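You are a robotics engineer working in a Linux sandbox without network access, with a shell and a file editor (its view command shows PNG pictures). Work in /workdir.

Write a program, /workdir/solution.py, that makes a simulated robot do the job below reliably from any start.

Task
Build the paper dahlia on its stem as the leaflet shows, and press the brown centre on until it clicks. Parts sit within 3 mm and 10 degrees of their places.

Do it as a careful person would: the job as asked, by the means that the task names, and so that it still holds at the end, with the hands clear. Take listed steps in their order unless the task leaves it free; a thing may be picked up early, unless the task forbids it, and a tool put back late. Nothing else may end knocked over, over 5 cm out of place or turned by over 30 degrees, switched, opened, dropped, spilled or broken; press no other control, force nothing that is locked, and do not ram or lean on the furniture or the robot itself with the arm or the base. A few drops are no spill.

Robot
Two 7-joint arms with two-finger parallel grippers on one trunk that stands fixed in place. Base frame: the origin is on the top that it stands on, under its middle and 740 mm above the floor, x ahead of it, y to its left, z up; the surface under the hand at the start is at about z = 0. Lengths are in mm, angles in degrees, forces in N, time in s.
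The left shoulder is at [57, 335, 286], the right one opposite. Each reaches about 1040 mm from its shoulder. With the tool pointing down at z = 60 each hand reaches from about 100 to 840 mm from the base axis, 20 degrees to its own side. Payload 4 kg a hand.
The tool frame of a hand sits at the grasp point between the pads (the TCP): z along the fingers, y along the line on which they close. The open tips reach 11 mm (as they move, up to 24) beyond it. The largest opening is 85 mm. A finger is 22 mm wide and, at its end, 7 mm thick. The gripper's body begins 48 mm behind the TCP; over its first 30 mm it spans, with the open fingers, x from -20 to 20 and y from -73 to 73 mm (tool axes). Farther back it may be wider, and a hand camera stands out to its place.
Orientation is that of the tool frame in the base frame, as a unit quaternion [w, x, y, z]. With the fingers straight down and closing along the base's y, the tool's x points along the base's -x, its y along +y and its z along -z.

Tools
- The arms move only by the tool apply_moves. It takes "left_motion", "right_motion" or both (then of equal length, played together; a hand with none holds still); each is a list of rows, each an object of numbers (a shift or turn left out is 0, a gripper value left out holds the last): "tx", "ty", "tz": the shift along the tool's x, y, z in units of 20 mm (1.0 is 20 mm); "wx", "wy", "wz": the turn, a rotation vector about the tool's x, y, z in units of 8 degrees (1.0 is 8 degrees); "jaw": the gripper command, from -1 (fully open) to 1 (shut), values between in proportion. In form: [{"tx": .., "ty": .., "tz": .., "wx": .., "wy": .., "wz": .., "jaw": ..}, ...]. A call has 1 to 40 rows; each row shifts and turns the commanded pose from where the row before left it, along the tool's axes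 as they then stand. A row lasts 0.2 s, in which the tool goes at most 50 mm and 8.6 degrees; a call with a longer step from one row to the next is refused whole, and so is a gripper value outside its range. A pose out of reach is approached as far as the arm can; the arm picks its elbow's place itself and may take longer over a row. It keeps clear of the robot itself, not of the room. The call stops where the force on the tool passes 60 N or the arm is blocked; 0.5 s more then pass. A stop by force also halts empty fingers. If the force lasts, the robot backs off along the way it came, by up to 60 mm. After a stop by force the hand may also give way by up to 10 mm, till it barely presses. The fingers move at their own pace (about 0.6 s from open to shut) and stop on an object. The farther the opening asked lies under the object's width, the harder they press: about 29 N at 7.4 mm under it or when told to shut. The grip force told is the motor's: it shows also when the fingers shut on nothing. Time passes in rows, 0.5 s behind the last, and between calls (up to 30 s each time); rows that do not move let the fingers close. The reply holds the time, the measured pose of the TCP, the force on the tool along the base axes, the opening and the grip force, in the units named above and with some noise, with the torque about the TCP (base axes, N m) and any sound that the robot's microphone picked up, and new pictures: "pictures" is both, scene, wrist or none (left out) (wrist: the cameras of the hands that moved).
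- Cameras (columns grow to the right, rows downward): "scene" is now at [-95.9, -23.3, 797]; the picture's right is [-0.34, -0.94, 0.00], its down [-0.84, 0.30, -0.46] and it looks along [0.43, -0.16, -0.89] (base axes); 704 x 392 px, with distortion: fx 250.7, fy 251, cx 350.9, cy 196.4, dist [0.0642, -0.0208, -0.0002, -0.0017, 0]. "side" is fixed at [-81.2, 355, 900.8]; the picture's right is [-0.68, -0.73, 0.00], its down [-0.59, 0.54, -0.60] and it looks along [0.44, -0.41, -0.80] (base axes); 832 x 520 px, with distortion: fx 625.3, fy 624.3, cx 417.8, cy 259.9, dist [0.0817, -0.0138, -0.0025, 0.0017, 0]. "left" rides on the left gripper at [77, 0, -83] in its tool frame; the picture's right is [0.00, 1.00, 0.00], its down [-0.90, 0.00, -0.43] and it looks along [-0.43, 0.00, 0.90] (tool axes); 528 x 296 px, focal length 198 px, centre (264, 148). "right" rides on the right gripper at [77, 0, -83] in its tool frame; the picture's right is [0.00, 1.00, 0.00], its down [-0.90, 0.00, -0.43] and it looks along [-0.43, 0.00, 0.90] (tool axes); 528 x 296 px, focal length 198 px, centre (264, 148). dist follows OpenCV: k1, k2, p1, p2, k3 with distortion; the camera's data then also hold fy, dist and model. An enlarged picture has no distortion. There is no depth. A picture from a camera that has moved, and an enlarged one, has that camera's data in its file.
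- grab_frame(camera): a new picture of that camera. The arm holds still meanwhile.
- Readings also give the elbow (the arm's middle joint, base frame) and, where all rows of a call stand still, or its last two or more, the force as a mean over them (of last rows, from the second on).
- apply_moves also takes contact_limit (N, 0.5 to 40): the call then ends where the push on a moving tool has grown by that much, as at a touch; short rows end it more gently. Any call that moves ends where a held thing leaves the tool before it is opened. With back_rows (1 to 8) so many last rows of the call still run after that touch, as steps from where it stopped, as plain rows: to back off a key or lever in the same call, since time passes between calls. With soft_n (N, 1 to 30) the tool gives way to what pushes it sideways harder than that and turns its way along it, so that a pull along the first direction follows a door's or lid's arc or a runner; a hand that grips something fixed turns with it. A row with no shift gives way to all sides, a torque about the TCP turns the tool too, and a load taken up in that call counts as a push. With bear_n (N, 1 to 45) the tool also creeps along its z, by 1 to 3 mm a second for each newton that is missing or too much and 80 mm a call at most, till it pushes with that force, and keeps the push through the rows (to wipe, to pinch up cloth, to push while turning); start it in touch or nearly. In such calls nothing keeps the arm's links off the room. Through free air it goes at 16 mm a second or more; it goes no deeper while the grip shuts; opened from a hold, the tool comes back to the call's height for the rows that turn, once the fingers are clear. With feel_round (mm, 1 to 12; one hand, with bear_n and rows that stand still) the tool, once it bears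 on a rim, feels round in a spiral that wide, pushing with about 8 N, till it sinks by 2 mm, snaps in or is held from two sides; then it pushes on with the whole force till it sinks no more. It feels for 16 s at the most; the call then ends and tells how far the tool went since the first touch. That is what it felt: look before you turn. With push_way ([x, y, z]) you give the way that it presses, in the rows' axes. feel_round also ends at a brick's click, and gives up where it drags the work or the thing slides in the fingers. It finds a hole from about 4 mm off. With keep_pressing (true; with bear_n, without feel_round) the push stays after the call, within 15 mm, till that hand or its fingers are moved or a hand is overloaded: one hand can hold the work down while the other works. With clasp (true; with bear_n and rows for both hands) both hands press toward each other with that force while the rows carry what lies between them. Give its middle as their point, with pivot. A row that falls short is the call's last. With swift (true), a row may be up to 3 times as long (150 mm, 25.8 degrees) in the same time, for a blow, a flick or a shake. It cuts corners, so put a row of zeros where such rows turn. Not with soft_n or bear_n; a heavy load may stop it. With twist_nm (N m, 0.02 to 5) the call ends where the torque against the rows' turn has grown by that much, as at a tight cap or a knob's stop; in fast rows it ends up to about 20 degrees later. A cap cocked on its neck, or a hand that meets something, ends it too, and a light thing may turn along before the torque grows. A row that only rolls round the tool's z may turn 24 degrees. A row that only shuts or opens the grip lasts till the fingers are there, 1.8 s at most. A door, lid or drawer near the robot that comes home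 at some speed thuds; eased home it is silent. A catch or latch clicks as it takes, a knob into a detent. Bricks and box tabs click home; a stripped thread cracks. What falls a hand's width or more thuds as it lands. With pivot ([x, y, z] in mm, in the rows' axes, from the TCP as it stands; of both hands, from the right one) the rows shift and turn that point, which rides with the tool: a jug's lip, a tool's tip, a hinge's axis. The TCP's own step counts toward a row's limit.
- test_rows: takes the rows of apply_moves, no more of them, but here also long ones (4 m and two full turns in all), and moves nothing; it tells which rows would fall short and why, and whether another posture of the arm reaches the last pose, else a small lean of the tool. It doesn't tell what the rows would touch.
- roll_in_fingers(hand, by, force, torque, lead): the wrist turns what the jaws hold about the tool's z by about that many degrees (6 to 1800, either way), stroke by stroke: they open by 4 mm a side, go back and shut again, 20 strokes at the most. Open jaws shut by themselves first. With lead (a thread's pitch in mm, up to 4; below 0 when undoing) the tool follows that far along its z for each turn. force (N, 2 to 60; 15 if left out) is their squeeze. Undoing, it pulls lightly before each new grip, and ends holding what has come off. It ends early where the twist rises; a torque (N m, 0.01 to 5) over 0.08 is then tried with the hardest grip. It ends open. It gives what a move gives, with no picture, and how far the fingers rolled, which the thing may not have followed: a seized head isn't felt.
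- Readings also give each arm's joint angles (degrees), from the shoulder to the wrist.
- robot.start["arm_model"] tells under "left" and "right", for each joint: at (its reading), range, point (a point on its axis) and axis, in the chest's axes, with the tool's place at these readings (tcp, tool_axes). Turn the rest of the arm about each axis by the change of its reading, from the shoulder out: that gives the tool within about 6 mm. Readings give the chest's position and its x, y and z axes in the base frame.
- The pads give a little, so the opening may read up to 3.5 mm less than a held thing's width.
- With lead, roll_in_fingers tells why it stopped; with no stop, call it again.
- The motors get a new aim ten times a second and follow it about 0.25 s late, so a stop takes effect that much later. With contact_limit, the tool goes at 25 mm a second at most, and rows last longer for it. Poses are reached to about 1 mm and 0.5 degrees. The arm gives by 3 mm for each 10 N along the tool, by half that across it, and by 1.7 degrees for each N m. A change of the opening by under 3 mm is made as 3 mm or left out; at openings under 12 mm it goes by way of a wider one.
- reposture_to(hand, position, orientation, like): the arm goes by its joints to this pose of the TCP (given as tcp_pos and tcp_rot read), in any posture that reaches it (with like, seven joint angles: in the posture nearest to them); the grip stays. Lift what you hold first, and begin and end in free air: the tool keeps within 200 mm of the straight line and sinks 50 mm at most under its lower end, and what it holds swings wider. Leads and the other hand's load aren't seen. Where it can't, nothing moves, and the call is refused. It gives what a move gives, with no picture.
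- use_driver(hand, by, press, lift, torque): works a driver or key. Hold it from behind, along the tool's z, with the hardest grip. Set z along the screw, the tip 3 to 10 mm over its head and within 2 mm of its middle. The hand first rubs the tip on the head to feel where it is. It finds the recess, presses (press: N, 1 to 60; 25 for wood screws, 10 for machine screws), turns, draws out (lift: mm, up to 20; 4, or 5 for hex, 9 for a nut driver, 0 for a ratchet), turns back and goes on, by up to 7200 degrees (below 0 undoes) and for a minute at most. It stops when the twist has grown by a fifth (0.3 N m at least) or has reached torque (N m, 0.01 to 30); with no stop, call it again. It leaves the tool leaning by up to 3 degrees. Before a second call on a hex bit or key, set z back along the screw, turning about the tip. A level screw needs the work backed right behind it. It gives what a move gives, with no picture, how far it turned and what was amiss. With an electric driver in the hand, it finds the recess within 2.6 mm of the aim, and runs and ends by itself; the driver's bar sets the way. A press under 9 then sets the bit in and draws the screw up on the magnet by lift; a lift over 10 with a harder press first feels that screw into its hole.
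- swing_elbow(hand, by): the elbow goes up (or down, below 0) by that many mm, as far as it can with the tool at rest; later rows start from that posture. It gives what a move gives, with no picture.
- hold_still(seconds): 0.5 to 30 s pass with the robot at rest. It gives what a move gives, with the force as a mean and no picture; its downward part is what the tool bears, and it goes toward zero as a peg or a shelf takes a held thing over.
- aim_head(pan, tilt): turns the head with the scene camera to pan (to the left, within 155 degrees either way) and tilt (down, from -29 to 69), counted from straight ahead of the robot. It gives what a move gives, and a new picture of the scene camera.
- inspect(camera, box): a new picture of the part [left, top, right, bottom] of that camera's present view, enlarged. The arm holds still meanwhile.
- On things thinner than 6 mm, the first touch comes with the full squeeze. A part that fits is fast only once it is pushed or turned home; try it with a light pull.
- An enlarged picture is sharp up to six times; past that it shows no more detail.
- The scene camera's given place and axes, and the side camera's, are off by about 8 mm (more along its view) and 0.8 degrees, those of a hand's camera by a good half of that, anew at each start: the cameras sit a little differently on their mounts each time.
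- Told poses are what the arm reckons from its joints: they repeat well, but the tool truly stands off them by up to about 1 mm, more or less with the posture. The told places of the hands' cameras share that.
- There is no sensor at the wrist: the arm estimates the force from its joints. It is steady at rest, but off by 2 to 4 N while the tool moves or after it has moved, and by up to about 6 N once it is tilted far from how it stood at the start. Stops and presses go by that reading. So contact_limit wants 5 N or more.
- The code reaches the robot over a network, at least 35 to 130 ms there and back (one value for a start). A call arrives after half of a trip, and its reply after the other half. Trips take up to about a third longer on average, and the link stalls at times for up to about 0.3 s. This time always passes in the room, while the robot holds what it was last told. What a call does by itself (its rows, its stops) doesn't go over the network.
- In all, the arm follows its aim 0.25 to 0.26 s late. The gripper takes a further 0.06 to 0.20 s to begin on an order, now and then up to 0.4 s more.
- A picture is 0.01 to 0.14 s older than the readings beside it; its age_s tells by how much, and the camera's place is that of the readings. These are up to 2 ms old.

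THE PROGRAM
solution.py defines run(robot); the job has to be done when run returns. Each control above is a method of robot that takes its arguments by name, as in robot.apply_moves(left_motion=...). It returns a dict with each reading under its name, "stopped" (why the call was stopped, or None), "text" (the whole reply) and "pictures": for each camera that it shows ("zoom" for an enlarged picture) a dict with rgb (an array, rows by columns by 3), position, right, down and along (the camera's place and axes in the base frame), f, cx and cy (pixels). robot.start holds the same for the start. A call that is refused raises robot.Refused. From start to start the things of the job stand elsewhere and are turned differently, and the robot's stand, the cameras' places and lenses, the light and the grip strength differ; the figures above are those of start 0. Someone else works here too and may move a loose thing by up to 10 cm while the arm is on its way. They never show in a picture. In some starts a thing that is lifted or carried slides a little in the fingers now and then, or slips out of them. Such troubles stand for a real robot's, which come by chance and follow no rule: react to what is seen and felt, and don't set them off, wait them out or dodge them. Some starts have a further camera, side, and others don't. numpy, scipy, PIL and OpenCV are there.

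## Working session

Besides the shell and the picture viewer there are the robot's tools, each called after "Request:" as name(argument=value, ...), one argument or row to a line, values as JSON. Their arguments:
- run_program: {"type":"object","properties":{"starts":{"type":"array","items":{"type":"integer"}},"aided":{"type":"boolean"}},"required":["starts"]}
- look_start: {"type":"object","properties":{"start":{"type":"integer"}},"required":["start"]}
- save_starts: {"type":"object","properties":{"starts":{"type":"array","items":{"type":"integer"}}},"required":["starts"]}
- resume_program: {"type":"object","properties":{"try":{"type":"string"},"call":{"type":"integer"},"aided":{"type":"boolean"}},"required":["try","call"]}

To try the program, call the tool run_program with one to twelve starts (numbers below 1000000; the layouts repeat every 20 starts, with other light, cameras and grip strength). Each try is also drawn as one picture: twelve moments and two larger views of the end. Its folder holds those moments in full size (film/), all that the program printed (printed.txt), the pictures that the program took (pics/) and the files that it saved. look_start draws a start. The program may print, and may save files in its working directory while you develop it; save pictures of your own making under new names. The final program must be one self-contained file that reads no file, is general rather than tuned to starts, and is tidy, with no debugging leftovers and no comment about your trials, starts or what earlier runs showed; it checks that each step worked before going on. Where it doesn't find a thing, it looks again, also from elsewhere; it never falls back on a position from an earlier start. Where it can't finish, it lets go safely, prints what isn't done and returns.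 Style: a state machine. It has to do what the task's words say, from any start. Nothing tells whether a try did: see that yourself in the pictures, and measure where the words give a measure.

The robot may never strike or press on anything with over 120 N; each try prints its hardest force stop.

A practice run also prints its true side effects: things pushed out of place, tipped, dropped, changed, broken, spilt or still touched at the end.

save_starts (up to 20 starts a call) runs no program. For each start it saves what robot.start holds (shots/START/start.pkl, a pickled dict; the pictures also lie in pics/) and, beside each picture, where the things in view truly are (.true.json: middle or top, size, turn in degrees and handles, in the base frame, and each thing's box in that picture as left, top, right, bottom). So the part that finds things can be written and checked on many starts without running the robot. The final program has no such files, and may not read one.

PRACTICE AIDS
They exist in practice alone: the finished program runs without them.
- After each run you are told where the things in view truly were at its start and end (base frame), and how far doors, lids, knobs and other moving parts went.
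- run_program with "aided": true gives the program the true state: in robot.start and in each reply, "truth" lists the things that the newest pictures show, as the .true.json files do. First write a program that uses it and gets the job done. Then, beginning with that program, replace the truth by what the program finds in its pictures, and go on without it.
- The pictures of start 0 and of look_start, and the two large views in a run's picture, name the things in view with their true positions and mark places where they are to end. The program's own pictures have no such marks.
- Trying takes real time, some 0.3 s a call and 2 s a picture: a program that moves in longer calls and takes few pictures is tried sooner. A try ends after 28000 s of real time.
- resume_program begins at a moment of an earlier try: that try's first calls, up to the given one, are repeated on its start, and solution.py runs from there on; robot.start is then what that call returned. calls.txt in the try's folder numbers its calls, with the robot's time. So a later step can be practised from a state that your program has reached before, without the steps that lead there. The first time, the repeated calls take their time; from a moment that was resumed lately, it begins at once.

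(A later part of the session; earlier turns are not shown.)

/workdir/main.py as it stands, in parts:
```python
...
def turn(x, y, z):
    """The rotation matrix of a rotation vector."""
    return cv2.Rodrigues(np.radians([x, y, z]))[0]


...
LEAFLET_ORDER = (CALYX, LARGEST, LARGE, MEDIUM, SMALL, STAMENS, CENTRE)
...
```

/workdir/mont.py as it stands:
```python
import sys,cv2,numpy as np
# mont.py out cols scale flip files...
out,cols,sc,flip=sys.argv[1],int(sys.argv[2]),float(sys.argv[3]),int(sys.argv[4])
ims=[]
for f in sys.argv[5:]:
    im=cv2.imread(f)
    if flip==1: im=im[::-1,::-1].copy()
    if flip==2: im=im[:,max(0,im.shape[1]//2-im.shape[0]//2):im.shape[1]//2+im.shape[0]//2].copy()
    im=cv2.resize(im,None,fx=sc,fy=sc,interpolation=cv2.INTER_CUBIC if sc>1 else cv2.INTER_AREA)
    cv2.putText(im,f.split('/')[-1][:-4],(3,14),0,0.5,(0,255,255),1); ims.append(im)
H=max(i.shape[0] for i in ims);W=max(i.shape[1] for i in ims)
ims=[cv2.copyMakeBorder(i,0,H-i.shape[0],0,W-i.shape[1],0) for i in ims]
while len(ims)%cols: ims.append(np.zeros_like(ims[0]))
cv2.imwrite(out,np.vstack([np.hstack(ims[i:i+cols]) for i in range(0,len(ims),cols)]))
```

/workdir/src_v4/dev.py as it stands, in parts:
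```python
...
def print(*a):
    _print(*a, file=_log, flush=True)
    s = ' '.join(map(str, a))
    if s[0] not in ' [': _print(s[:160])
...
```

```bash
cd /workdir && cut -c1-200 runs/023_start130/log.txt; python3 mont.py pics/m1.png 3 1 0 $(ls runs/023_start130/d*lip*.jpg)
```

```text
[find] large petal ring #0 t=0 left
[examine] large petal ring #3 t=318.0 left
   choose right at[ 343.9 -289.7  230. ] lean[0. 0.] yaw 99.0 wind 270 slack 133  0.0s
   d001 1.00 at[ 341.1 -288.    30.7] lean[-179.8    8.8] yaw -95.2   TRUE c[341.0, -285.0, 20.0] yaw 90.0 tilt 180 z[9.0, 31.0]
   choose right at[ 341.1 -288.    53.1] lean[ 0. -0.] yaw -150.4 wind 160 slack 46  0.0s
   d002 0.97 at[ 341.1 -287.6   31.4] lean[177.9  25.8] yaw -73.2   TRUE c[341.0, -285.0, 20.0] yaw 90.0 tilt 180 z[9.0, 31.0]
     #22 t=341.9 apply_moves stopped=stopped in row 7 (right hand): touch heard=None [340.8, -287.3, 53.5] [0.5, -1.9, 3.0] w 25.7 []
   feel [  0.   -0.1 -12. ] left 2.0 [ 340.8 -287.3   53.5]
   tips over lip [ 0.4 -0.3  1.9] [-0.3  0.3 -0.4]
SKEW 0 width 11.5 0.1
   d003 0.97 at[ 341.2 -288.1   31.9] lean[ 86.9 157.3] yaw 32.5   TRUE c[341.0, -285.0, 20.0] yaw 90.0 tilt 180 z[9.0, 31.0]
LIFTED width 11.5 [ 0.  -0.4  0.4]
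   feel [  0.6   0.2 -28.8] left 0.3 [ 340.7 -287.    55.1]
[find] large petal ring #30 t=353.6 right
[examine] large petal ring #35 t=358.8 right
   choose right at[ 344.1 -290.2  230. ] lean[0. 0.] yaw 98.9 wind 270 slack 134  0.0s
   d004 0.97 at[ 341.4 -288.6   30.6] lean[140.6 112.3] yaw 90.5   TRUE c[341.0, -285.0, 20.0] yaw 90.0 tilt 180 z[9.0, 31.0]
   choose right at[ 343.8 -287.9   55.4] lean[-8.7 28.7] yaw -163.2 wind 175 slack 194  0.0s
   d005 0.76 at[ 342.1 -288.1   32.1] lean[  49.7 -171.7] yaw -134.4   TRUE c[341.0, -285.0, 20.0] yaw 90.0 tilt 180 z[9.0, 31.0]
   feel [ -0.2  -0.1 -12. ] left 0.8 [ 344.7 -287.    55.2]
   tips over lip [-8.5  4.6 -2.4] [-0.1  0.3 -1.6]
     #53 t=383.8 apply_moves stopped=stopped in row 1 (right hand): the held thing left the tool heard=None [345.7, -287.0, 57.0] [-1.7, -3.4, 1.6] w 10.8 []
SKEW 30 width 10.8 0.2
   d006 0.72 at[ 343.4 -288.8   32.5] lean[  66.6 -165. ] yaw -122.8   TRUE c[342.0, -286.0, 20.0] yaw 90.0 tilt 180 z[9.0, 31.0]
LIFTED width 10.8 [ 1.3 -0.6  0.4]
   feel [ -0.2   0.  -29.5] left 0.6 [ 345.4 -286.7   57.6]
[find] large petal ring #59 t=393.5 right
[examine] large petal ring #64 t=399.6 right
   choose right at[ 345.1 -290.9  230. ] lean[0. 0.] yaw 98.7 wind 270 slack 134  0.0s
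   d007 1.00 at[ 342.4 -289.5   30.8] lean[-175.6  -39.3] yaw 38.4   TRUE c[342.0, -286.0, 20.0] yaw 90.0 tilt 180 z[9.0, 31.0]
   choose right at[ 340.3 -298.5   54. ] lean[ 43.9 -10.2] yaw -103.1 wind 66 slack 41  0.0s
   d008 1.00 at[ 342.  -289.9   30.6] lean[-143.2 -108.9] yaw 87.6   TRUE c[342.0, -286.0, 20.0] yaw 90.0 tilt 180 z[9.0, 31.0]
   feel [ -0.   0. -12.] left 1.9 [ 340.3 -298.8   53.7]
   tips over lip [ 0.5 -8.  -6.3] [ 0.4  0.1 -0. ]
SKEW 45 width 17.7 15.5
     #83 t=426.7 apply_moves stopped=stopped in row 2 (right hand): the held thing left the tool heard=None [340.6, -298.4, 58.1] [-0.7, -1.2, -1.2] w 10.8 []
```

View /workdir/pics/m1.png

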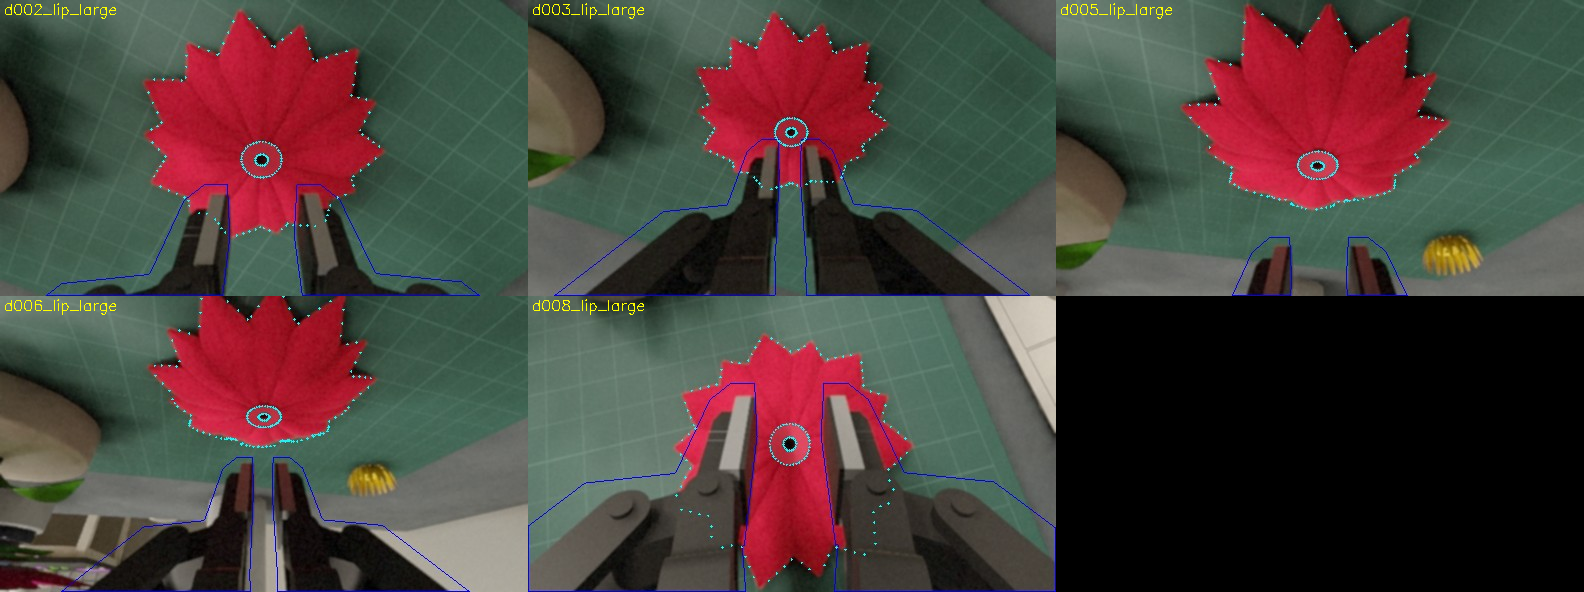

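```bash
cd /workdir && grep -A22 "DROP brown" runs/022_start134/log.txt | cut -c1-300; echo; grep -A24 "DROP brown" runs/022_start135/log.txt | cut -c1-260; echo; grep -E "calyx|_?TRUE c\[31[45].0, -7[45].0, 99" runs/022_start123/log.txt | grep -E "TRUE|DROP" | cut -c1-170
```

```text
DROP brown centre at [ 32.9  74.6 222.1] r=79
brown centre, align: dropped
[recover] brown centre #795 t=1057.9 left
[find] brown centre #797 t=1060.9 left
[examine] brown centre #800 t=1064.5 left
   choose left at[ 69.1 194.8 230. ] lean[0. 0.] yaw 64.9 wind 150 slack 38  0.0s
   d118 0.82 at[ 73.6 207.1  10.8] lean[88.5 -0.3] yaw 2.2   TRUE c[74.0, 192.0, 12.0] yaw 0.0 tilt 90 z[-4.0, 29.0]
[grasp] brown centre #808 t=1074.5 left
   choose: none
[drag] brown centre #808 t=1074.5 left
     #809 t=1079.0 apply_moves stopped= heard=None [115.9, 238.0, 257.1] [-2.2, -1.6, -0.6] w 85.1 ["left hand out of reach, approached as far as the arm can: row 2 (row 2: the arm would meet the robot's body; short by 19.0 mm and 0.0 degrees)"]
brown centre, drag: the left arm fell short
[recover] brown centre #809 t=1079.0 left
[find] brown centre #809 t=1079.0 left
     #810 t=1079.8 apply_moves stopped= heard=None [116.0, 237.8, 257.2] [-2.0, -1.5, -0.5] w 85.1 ["left hand out of reach, approached as far as the arm can: row 1 (row 1: the arm would meet the robot's body; short by 42.0 mm and 0.0 degrees)"]
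brown centre, find: the left arm fell short
[recover] brown centre #810 t=1079.8 left
[find] brown centre #810 t=1079.8 left
     #811 t=1080.6 apply_moves stopped= heard=None [116.0, 237.8, 257.2] [-2.1, -1.5, -0.5] w 85.1 ["left hand out of reach, approached as far as the arm can: row 1 (row 1: the arm would meet the robot's body; short by 42.0 mm and 0.0 degrees)"]
brown centre, find: the left arm fell short
[recover] brown centre #811 t=1080.6 left
[find] brown centre #811 t=1080.6 left
     #812 t=1081.3 apply_moves stopped= heard=None [116.0, 237.8, 257.2] [-2.0, -1.5, -0.5] w 85.1 ["left hand out of reach, approached as far as the arm can: row 1 (row 1: the arm would meet the robot's body; short by 42.0 mm and 0.0 degrees)"]

DROP brown centre at [ 12.3  83.2 222.7] r=82
brown centre, align: dropped
[recover] brown centre #1004 t=1325.0 left
[find] brown centre #1006 t=1327.8 left
[examine] brown centre #1009 t=1331.7 left
   choose left at[455.  194.8 230. ] lean[0. 0.] yaw -169.4 wind 210 slack 232  0.0s
   d102 0.87 at[443.9 177.8  20.1] lean[-87.   23.2] yaw 151.0   TRUE c[449.0, 191.0, 21.0] yaw 165.0 tilt 90 z[6.0, 37.0]
[grasp] brown centre #1017 t=1340.8 left
   choose left at[452.8 211.3  30.2] lean[-53.2  14.2] yaw 75.1 wind 60 slack 231 skew 35 0.0s
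   d103 0.99 at[444.  177.6  21.7] lean[-87.4  23.3] yaw 150.3   TRUE c[449.0, 191.0, 21.0] yaw 165.0 tilt 90 z[6.0, 37.0]
   feel [ -8.3 -29.4 -21.1] left -1.0 [454.4 216.5  36. ]
   feel [-1.7 -6.4 -4.5] left -0.1 [452.8 211.3  31.5]
[lift] brown centre #1032 t=1364.8 left
   d104 0.99 at[443.8 177.4 218.7] lean[-87.8  21. ] yaw 151.6 | rel at[-11.1   1.1 -35.6] lean[-1.4 35. ] yaw 75.4 w 23.6  TRUE c[449.0, 191.0, 219.0] yaw 167.0 tilt 90 z[205.0, 233.0]
[set_down] brown centre #1037 t=1369.2 left
   choose left at[460.1  84.4  44.4] lean[-34.5   6.1] yaw -100.0 wind 270 slack 189  0.2s
     #1040 t=1382.1 apply_moves stopped=stopped in row 23 (left hand): touch heard=None [460.1, 85.4, 44.3] [0.4, 0.4, 1.3] w 23.6 []
   feel [ -0.1   0.6 -46. ] left 0.9 [460.1  85.4  44.3]
[find] brown centre #1042 t=1385.0 left
[examine] brown centre #1047 t=1394.1 left
   choose right at[464.3  77.5 230. ] lean[0. 0.] yaw -164.6 wind 210 slack 91  0.0s
   d105 0.99 at[459.   74.3   7.8] lean[ 0.2 -0.2] yaw -3.1   TRUE c[458.0, 75.0, 23.0] yaw 71.0 tilt 0 z[9.0, 36.0]
[grasp] brown centre #1055 t=1404.9 right
   choose left at[458.8  74.1  45.6] lean[ 0.2 -0.2] yaw 101.9 wind 135 slack 232 skew 0 0.1s
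   d106 0.99 at[456.6  75.4   8.5] lean[-0.4 -0.2] yaw -3.5   TRUE c[458.0, 75.0, 23.0] yaw 71.0 tilt 0 z[9.0, 36.0]

DROP calyx at [-20.  -27.6 221.1] r=33
   d010 0.93 at[315.5 -74.2  93.8] lean[-0.1 -0.5] yaw 27.0   TRUE c[315.0, -75.0, 99.0] yaw 147.0 tilt 0 z[94.0, 104.0]
```

```bash
cd /workdir && grep -A30 "DROP small" runs/022_start134/log.txt | cut -c1-210; grep -B3 -A3 "calyx, lift" runs/022_start132/log.txt | cut -c1-260
```

```text
DROP small petal ring at [-52.7  86.7 221. ] r=100
small petal ring, align: dropped
[recover] small petal ring #504 t=668.6 right
[find] small petal ring #506 t=671.8 right
[examine] small petal ring #509 t=676.6 right
   choose right at[293.4 119.3 230. ] lean[0. 0.] yaw -107.5 wind 170 slack 153  0.0s
   d061 0.99 at[290.6 103.2  11.5] lean[-11.2  -4.5] yaw -97.8   TRUE c[289.0, 108.0, 28.0] yaw 22.0 tilt 12 z[4.0, 53.0]
[grasp] small petal ring #517 t=687.7 right
   choose right at[288.7 108.   40.7] lean[-22.3  -8.9] yaw -68.2 wind 140 slack 133 skew 12 0.1s
   d062 0.89 at[290.5 103.4  13.1] lean[-12.  -5.] yaw -97.8   TRUE c[289.0, 108.0, 28.0] yaw 22.0 tilt 12 z[4.0, 53.0]
   feel [  5.6 -13.9 -33.6] left 0.3 [287.  111.5  49.8]
   feel [ 1.3 -3.1 -7.2] left 0.8 [288.2 108.6  43.3]
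[lift] small petal ring #532 t=709.7 right
   d063 0.43 at[274.4 156.7 199.4] lean[ 1.  -2.6] yaw -95.3 | rel at[ -9.5   0.8 -30.1] lean[ 3.1 25.2] yaw -27.8 w 20.0  TRUE c[273.0, 158.0, 215.0] yaw 23.0 tilt 5 z[196.0, 235.0]
   d064 0.52 at[271.4 160.6 201. ] lean[5.7 1.7] yaw -97.3 | rel at[-13.1  -0.6 -26.6] lean[ 0.8 31.2] yaw -29.2 w 20.0  TRUE c[273.0, 158.0, 215.0] yaw 23.0 tilt 5 z[196.0, 235.0]
   d065 0.61 at[272.1 159.8 200.4] lean[5.1 0.4] yaw -97.4 | rel at[-12.4  -0.2 -27.6] lean[ 1.8 30.1] yaw -29.6 w 20.0  TRUE c[273.0, 158.0, 215.0] yaw 23.0 tilt 5 z[196.0, 235.0]
   d066 0.54 at[270.8 162.  201.6] lean[8.8 2.4] yaw -93.3 | rel at[-14.1  -0.6 -25.4] lean[ 1.3 34.2] yaw -25.4 w 20.0  TRUE c[273.0, 158.0, 215.0] yaw 23.0 tilt 5 z[196.0, 235.0]
   d067 0.54 at[273. 161. 205.] lean[ 3.1 -2.9] yaw -89.7 | rel at[-11.1   1.1 -23.1] lean[ 4.2 26.9] yaw -22.5 w 20.0  TRUE c[273.0, 158.0, 215.0] yaw 23.0 tilt 5 z[196.0, 235.0]
small petal ring, lift: it is not in the fingers as it should be
[recover] small petal ring #541 t=720.9 right
[align] small petal ring #541 t=720.9 right
   d068 0.50 at[314.5  25.6 172. ] lean[13.5  6.9] yaw -89.7 | rel at[ -9.7   0.2 -31.1] lean[ 1.5 27.6] yaw -31.0 w 20.0  TRUE c[315.0, 24.0, 189.0] yaw 32.0 tilt 18 z[161.0, 217.0]
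   d069 0.51 at[313.   27.4 170.7] lean[19.3 11.3] yaw -83.4 | rel at[-12.1  -0.1 -31.8] lean[ 0.7 34.9] yaw -24.5 w 20.0  TRUE c[315.0, 24.0, 189.0] yaw 32.0 tilt 18 z[161.0, 217.0]
   d070 0.62 at[313.   25.3 172.1] lean[13.   9.8] yaw -87.6 | rel at[-10.1  -1.2 -30.9] lean[-1.3 28.7] yaw -28.5 w 20.0  TRUE c[315.0, 24.0, 189.0] yaw 32.0 tilt 18 z[161.0, 217.0]
   d071 0.59 at[312.7  26.4 173.2] lean[14.3  9.6] yaw -88.0 | rel at[-11.   -0.8 -29.6] lean[-0.4 29.8] yaw -29.0 w 20.0  TRUE c[315.0, 24.0, 189.0] yaw 32.0 tilt 18 z[161.0, 217.0]
   d072 0.55 at[312.8  26.6 173.3] lean[14.4  9.3] yaw -88.2 | rel at[-11.1  -0.7 -29.4] lean[-0.1 29.7] yaw -29.3 w 20.0  TRUE c[315.0, 24.0, 189.0] yaw 32.0 tilt 18 z[161.0, 217.0]
small petal ring, align: it is not in the fingers as it should be
[recover] small petal ring #554 t=737.7 right
[align] small petal ring #556 t=742.2 right
   d073 0.53 at[313.4  26.1 172. ] lean[14.1  7.8] yaw -89.3 | rel at[-10.   -0.1 -30.6] lean[ 1.  28.3] yaw -30.5 w 20.0  TRUE c[315.0, 24.0, 189.0] yaw 32.0 tilt 18 z[161.0, 217.0]
   d074 0.53 at[311.6  27.5 173.9] lean[15.3  9.6] yaw -88.0 | rel at[-11.7  -0.9 -28.3] lean[-0.1 30.2] yaw -29.1 w 20.0  TRUE c[315.0, 24.0, 189.0] yaw 32.0 tilt 18 z[161.0, 217.0]
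   feel [ 2.8  2.2 -7.2] left 0.0 [ 283.2 -194.6   64.8]
[lift] calyx #133 t=169.9 left
     #134 t=171.3 apply_moves stopped= heard=None [280.8, -203.2, 86.5] [-1.8, 1.6, 0.1] w 18.4 ['left hand out of reach, approached as far as the arm can: row 4 (row 4: the arm would meet the other arm; short by 11.0 mm and 0.0 degrees)']
calyx, lift: the left arm fell short
[recover] calyx #134 t=171.3 left
[align] calyx #136 t=175.6 left
   d006 0.98 at[ 316.2 -126.4  173.3] lean[-1.6 -1.2] yaw 94.3 | rel at[  8.2  -1.2 -28.4] lean[ -2.3 -16. ] yaw 66.9 w 18.4  TRUE c[315.0, -125.0, 179.0] yaw 94.0 tilt 2 z[171.0, 186.0]
```

```bash
cd /workdir && grep -B7 -A3 -m1 "align: the left arm fell" runs/022_start135/log.txt | cut -c1-300; echo ...; grep -A14 "align: the left arm fell" runs/022_start135/log.txt | tail -14 | cut -c1-220; echo; grep -n -E "^\[|DROP" runs/022_start123/log.txt | sed -n 5,40p | cut -c1-40 | awk '{printf "%s ", $1}'; python3 mont.py pics/m1.png 3 1 0 runs/022_start134/d063*.jpg runs/022_start134/d065*.jpg runs/022_start134/d070*.jpg
```

```text
   d106 0.99 at[456.6  75.4   8.5] lean[-0.4 -0.2] yaw -3.5   TRUE c[458.0, 75.0, 23.0] yaw 71.0 tilt 0 z[9.0, 36.0]
   feel [  0.3   0.3 -37.6] left -0.9 [456.   75.4  53.5]
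   feel [ 0.  -0.1 -8. ] left -0.6 [457.1  76.5  45.7]
[lift] brown centre #1078 t=1436.2 left
   d107 0.99 at[455.6  76.2 192.3] lean[-0.5 -0.1] yaw -3.7 | rel at[ -0.2   0.9 -37.7] lean[-0.1  0.3] yaw -104.9 w 23.6  TRUE c[457.0, 75.0, 207.0] yaw 71.0 tilt 0 z[193.0, 220.0]
[align] brown centre #1083 t=1440.6 left
     #1084 t=1442.3 apply_moves stopped= heard=None [390.6, 29.0, 231.2] [0.4, 1.1, -0.8] w 23.6 ['left hand out of reach, approached as far as the arm can: row 4 (row 4: joint 1 at its end (1 is at the shoulder); short by 11.0 mm and 3.0 degrees)']
brown centre, align: the left arm fell short
[recover] brown centre #1084 t=1442.3 left
[align] brown centre #1084 t=1442.3 left
     #1085 t=1443.1 apply_moves stopped= heard=None [390.1, 28.9, 231.0] [0.4, 1.4, -1.0] w 23.6 ['left hand out of reach, approached as far as the arm can: row 1 (row 1: joint 1 at its end (1 is at the shoulder); short by 22.0 mm and 7.0 degrees)']
...
[recover] brown centre #1129 t=1507.2 left
[set_down] brown centre #1129 t=1507.2 left
   choose left at[460.2  73.7  47.4] lean[-0.1 -0.2] yaw 160.0 wind 193 slack 232  0.2s
   feel [  0.6   0.5 -46.5] left 0.9 [460.4  74.1  47.3]
[find] brown centre #1134 t=1519.3 left
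[examine] brown centre #1139 t=1525.4 left
   choose right at[468.3  77.2 230. ] lean[0. 0.] yaw -164.9 wind 210 slack 89  0.0s
   d111 0.99 at[462.5  73.4   8.3] lean[ 0.1 -0.3] yaw 8.9   TRUE c[461.0, 74.0, 23.0] yaw 135.0 tilt 0 z[9.0, 36.0]
[grasp] brown centre #1146 t=1534.8 right
   choose right at[462.3  73.3  46.2] lean[ 0.1 -0.3] yaw -111.1 wind 156 slack 146 skew 0 0.1s
   d112 0.96 at[462.3  73.3   8.1] lean[ 0.5 -0.3] yaw 8.2   TRUE c[461.0, 74.0, 23.0] yaw 135.0 tilt 0 z[9.0, 36.0]
   feel [  0.2   0.4 -37.1] left -1.1 [461.4  72.9  52.8]
   feel [ 0.   0.1 -8. ] left 0.2 [462.3  73.   45.8]
[lift] brown centre #1164 t=1557.3 right

10:[grasp] 16:[lift] 18:[align] 19:DROP 21:[recover] 22:[find] 23:[examine] 26:[grasp] 31:[lift] 34:[align] 37:[thread] 39:[seat] 42:[verify] 44:[find] 45:[examine] 48:[grasp] 53:[lift] 55:[align] 56:DROP 58:[recover] 59:[find] 60:[examine] 63:[grasp] 68:[lift] 70:[align] 73:[thread] 75:[seat] 78:[verify] 80:[find] 81:[examine] 84:[grasp] 90:[lift] 92:[align] 95:[thread] 97:[seat] 101:[verify] 
```

View /workdir/pics/m1.png

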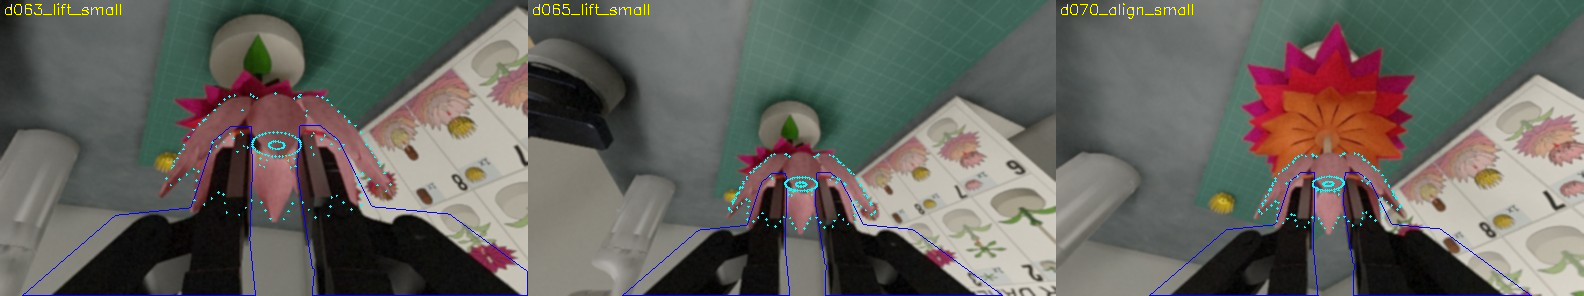

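```bash
cd /workdir && cat > t_rim.py <<'E'
import numpy as np, cv2, main as M
S=3.2
ims=[]
for part in M.LEAFLET_ORDER[:5]:
  col=[]
  for spin in (0, part.period/2):
    im=np.zeros((int(130*S),int(100*S),3),np.uint8)+30
    f=part.faces@M.turn(0,0,spin).T
    for q in f:
        d=part.height-q[:,2].mean()
        px=np.stack([(q[:,0]+10)*S,(65-q[:,1])*S],1)
        cv2.fillConvexPoly(im,np.round(px*16).astype(np.int32),(int(255-d*7),200,int(60+d*6)),shift=4)
    for k in range(-60,61,10): cv2.line(im,(0,int((65-k)*S)),(im.shape[1],int((65-k)*S)),(90,90,90),1); cv2.putText(im,str(k),(0,int((65-k)*S)),0,.35,(255,255,255))
    for k in range(0,90,10): cv2.line(im,(int((k+10)*S),0),(int((k+10)*S),im.shape[0]),(90,90,90),1); cv2.putText(im,str(k),(int((k+10)*S),10),0,.35,(255,255,255))
    col.append(im)
  ims.append(np.vstack(col)); print(part.name, part.radius, part.height)
cv2.imwrite('pics/m1.png',np.hstack(ims))
E
python3 t_rim.py
```

```text
calyx 54.70475611115427 10.0
largest petal ring 81.44453153182643 12.153808543355805
large petal ring 66.75068832492484 20.457101261514527
medium petal ring 55.83579051335853 29.014462927893465
small petal ring 42.53382777065812 29.28459193628288
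```

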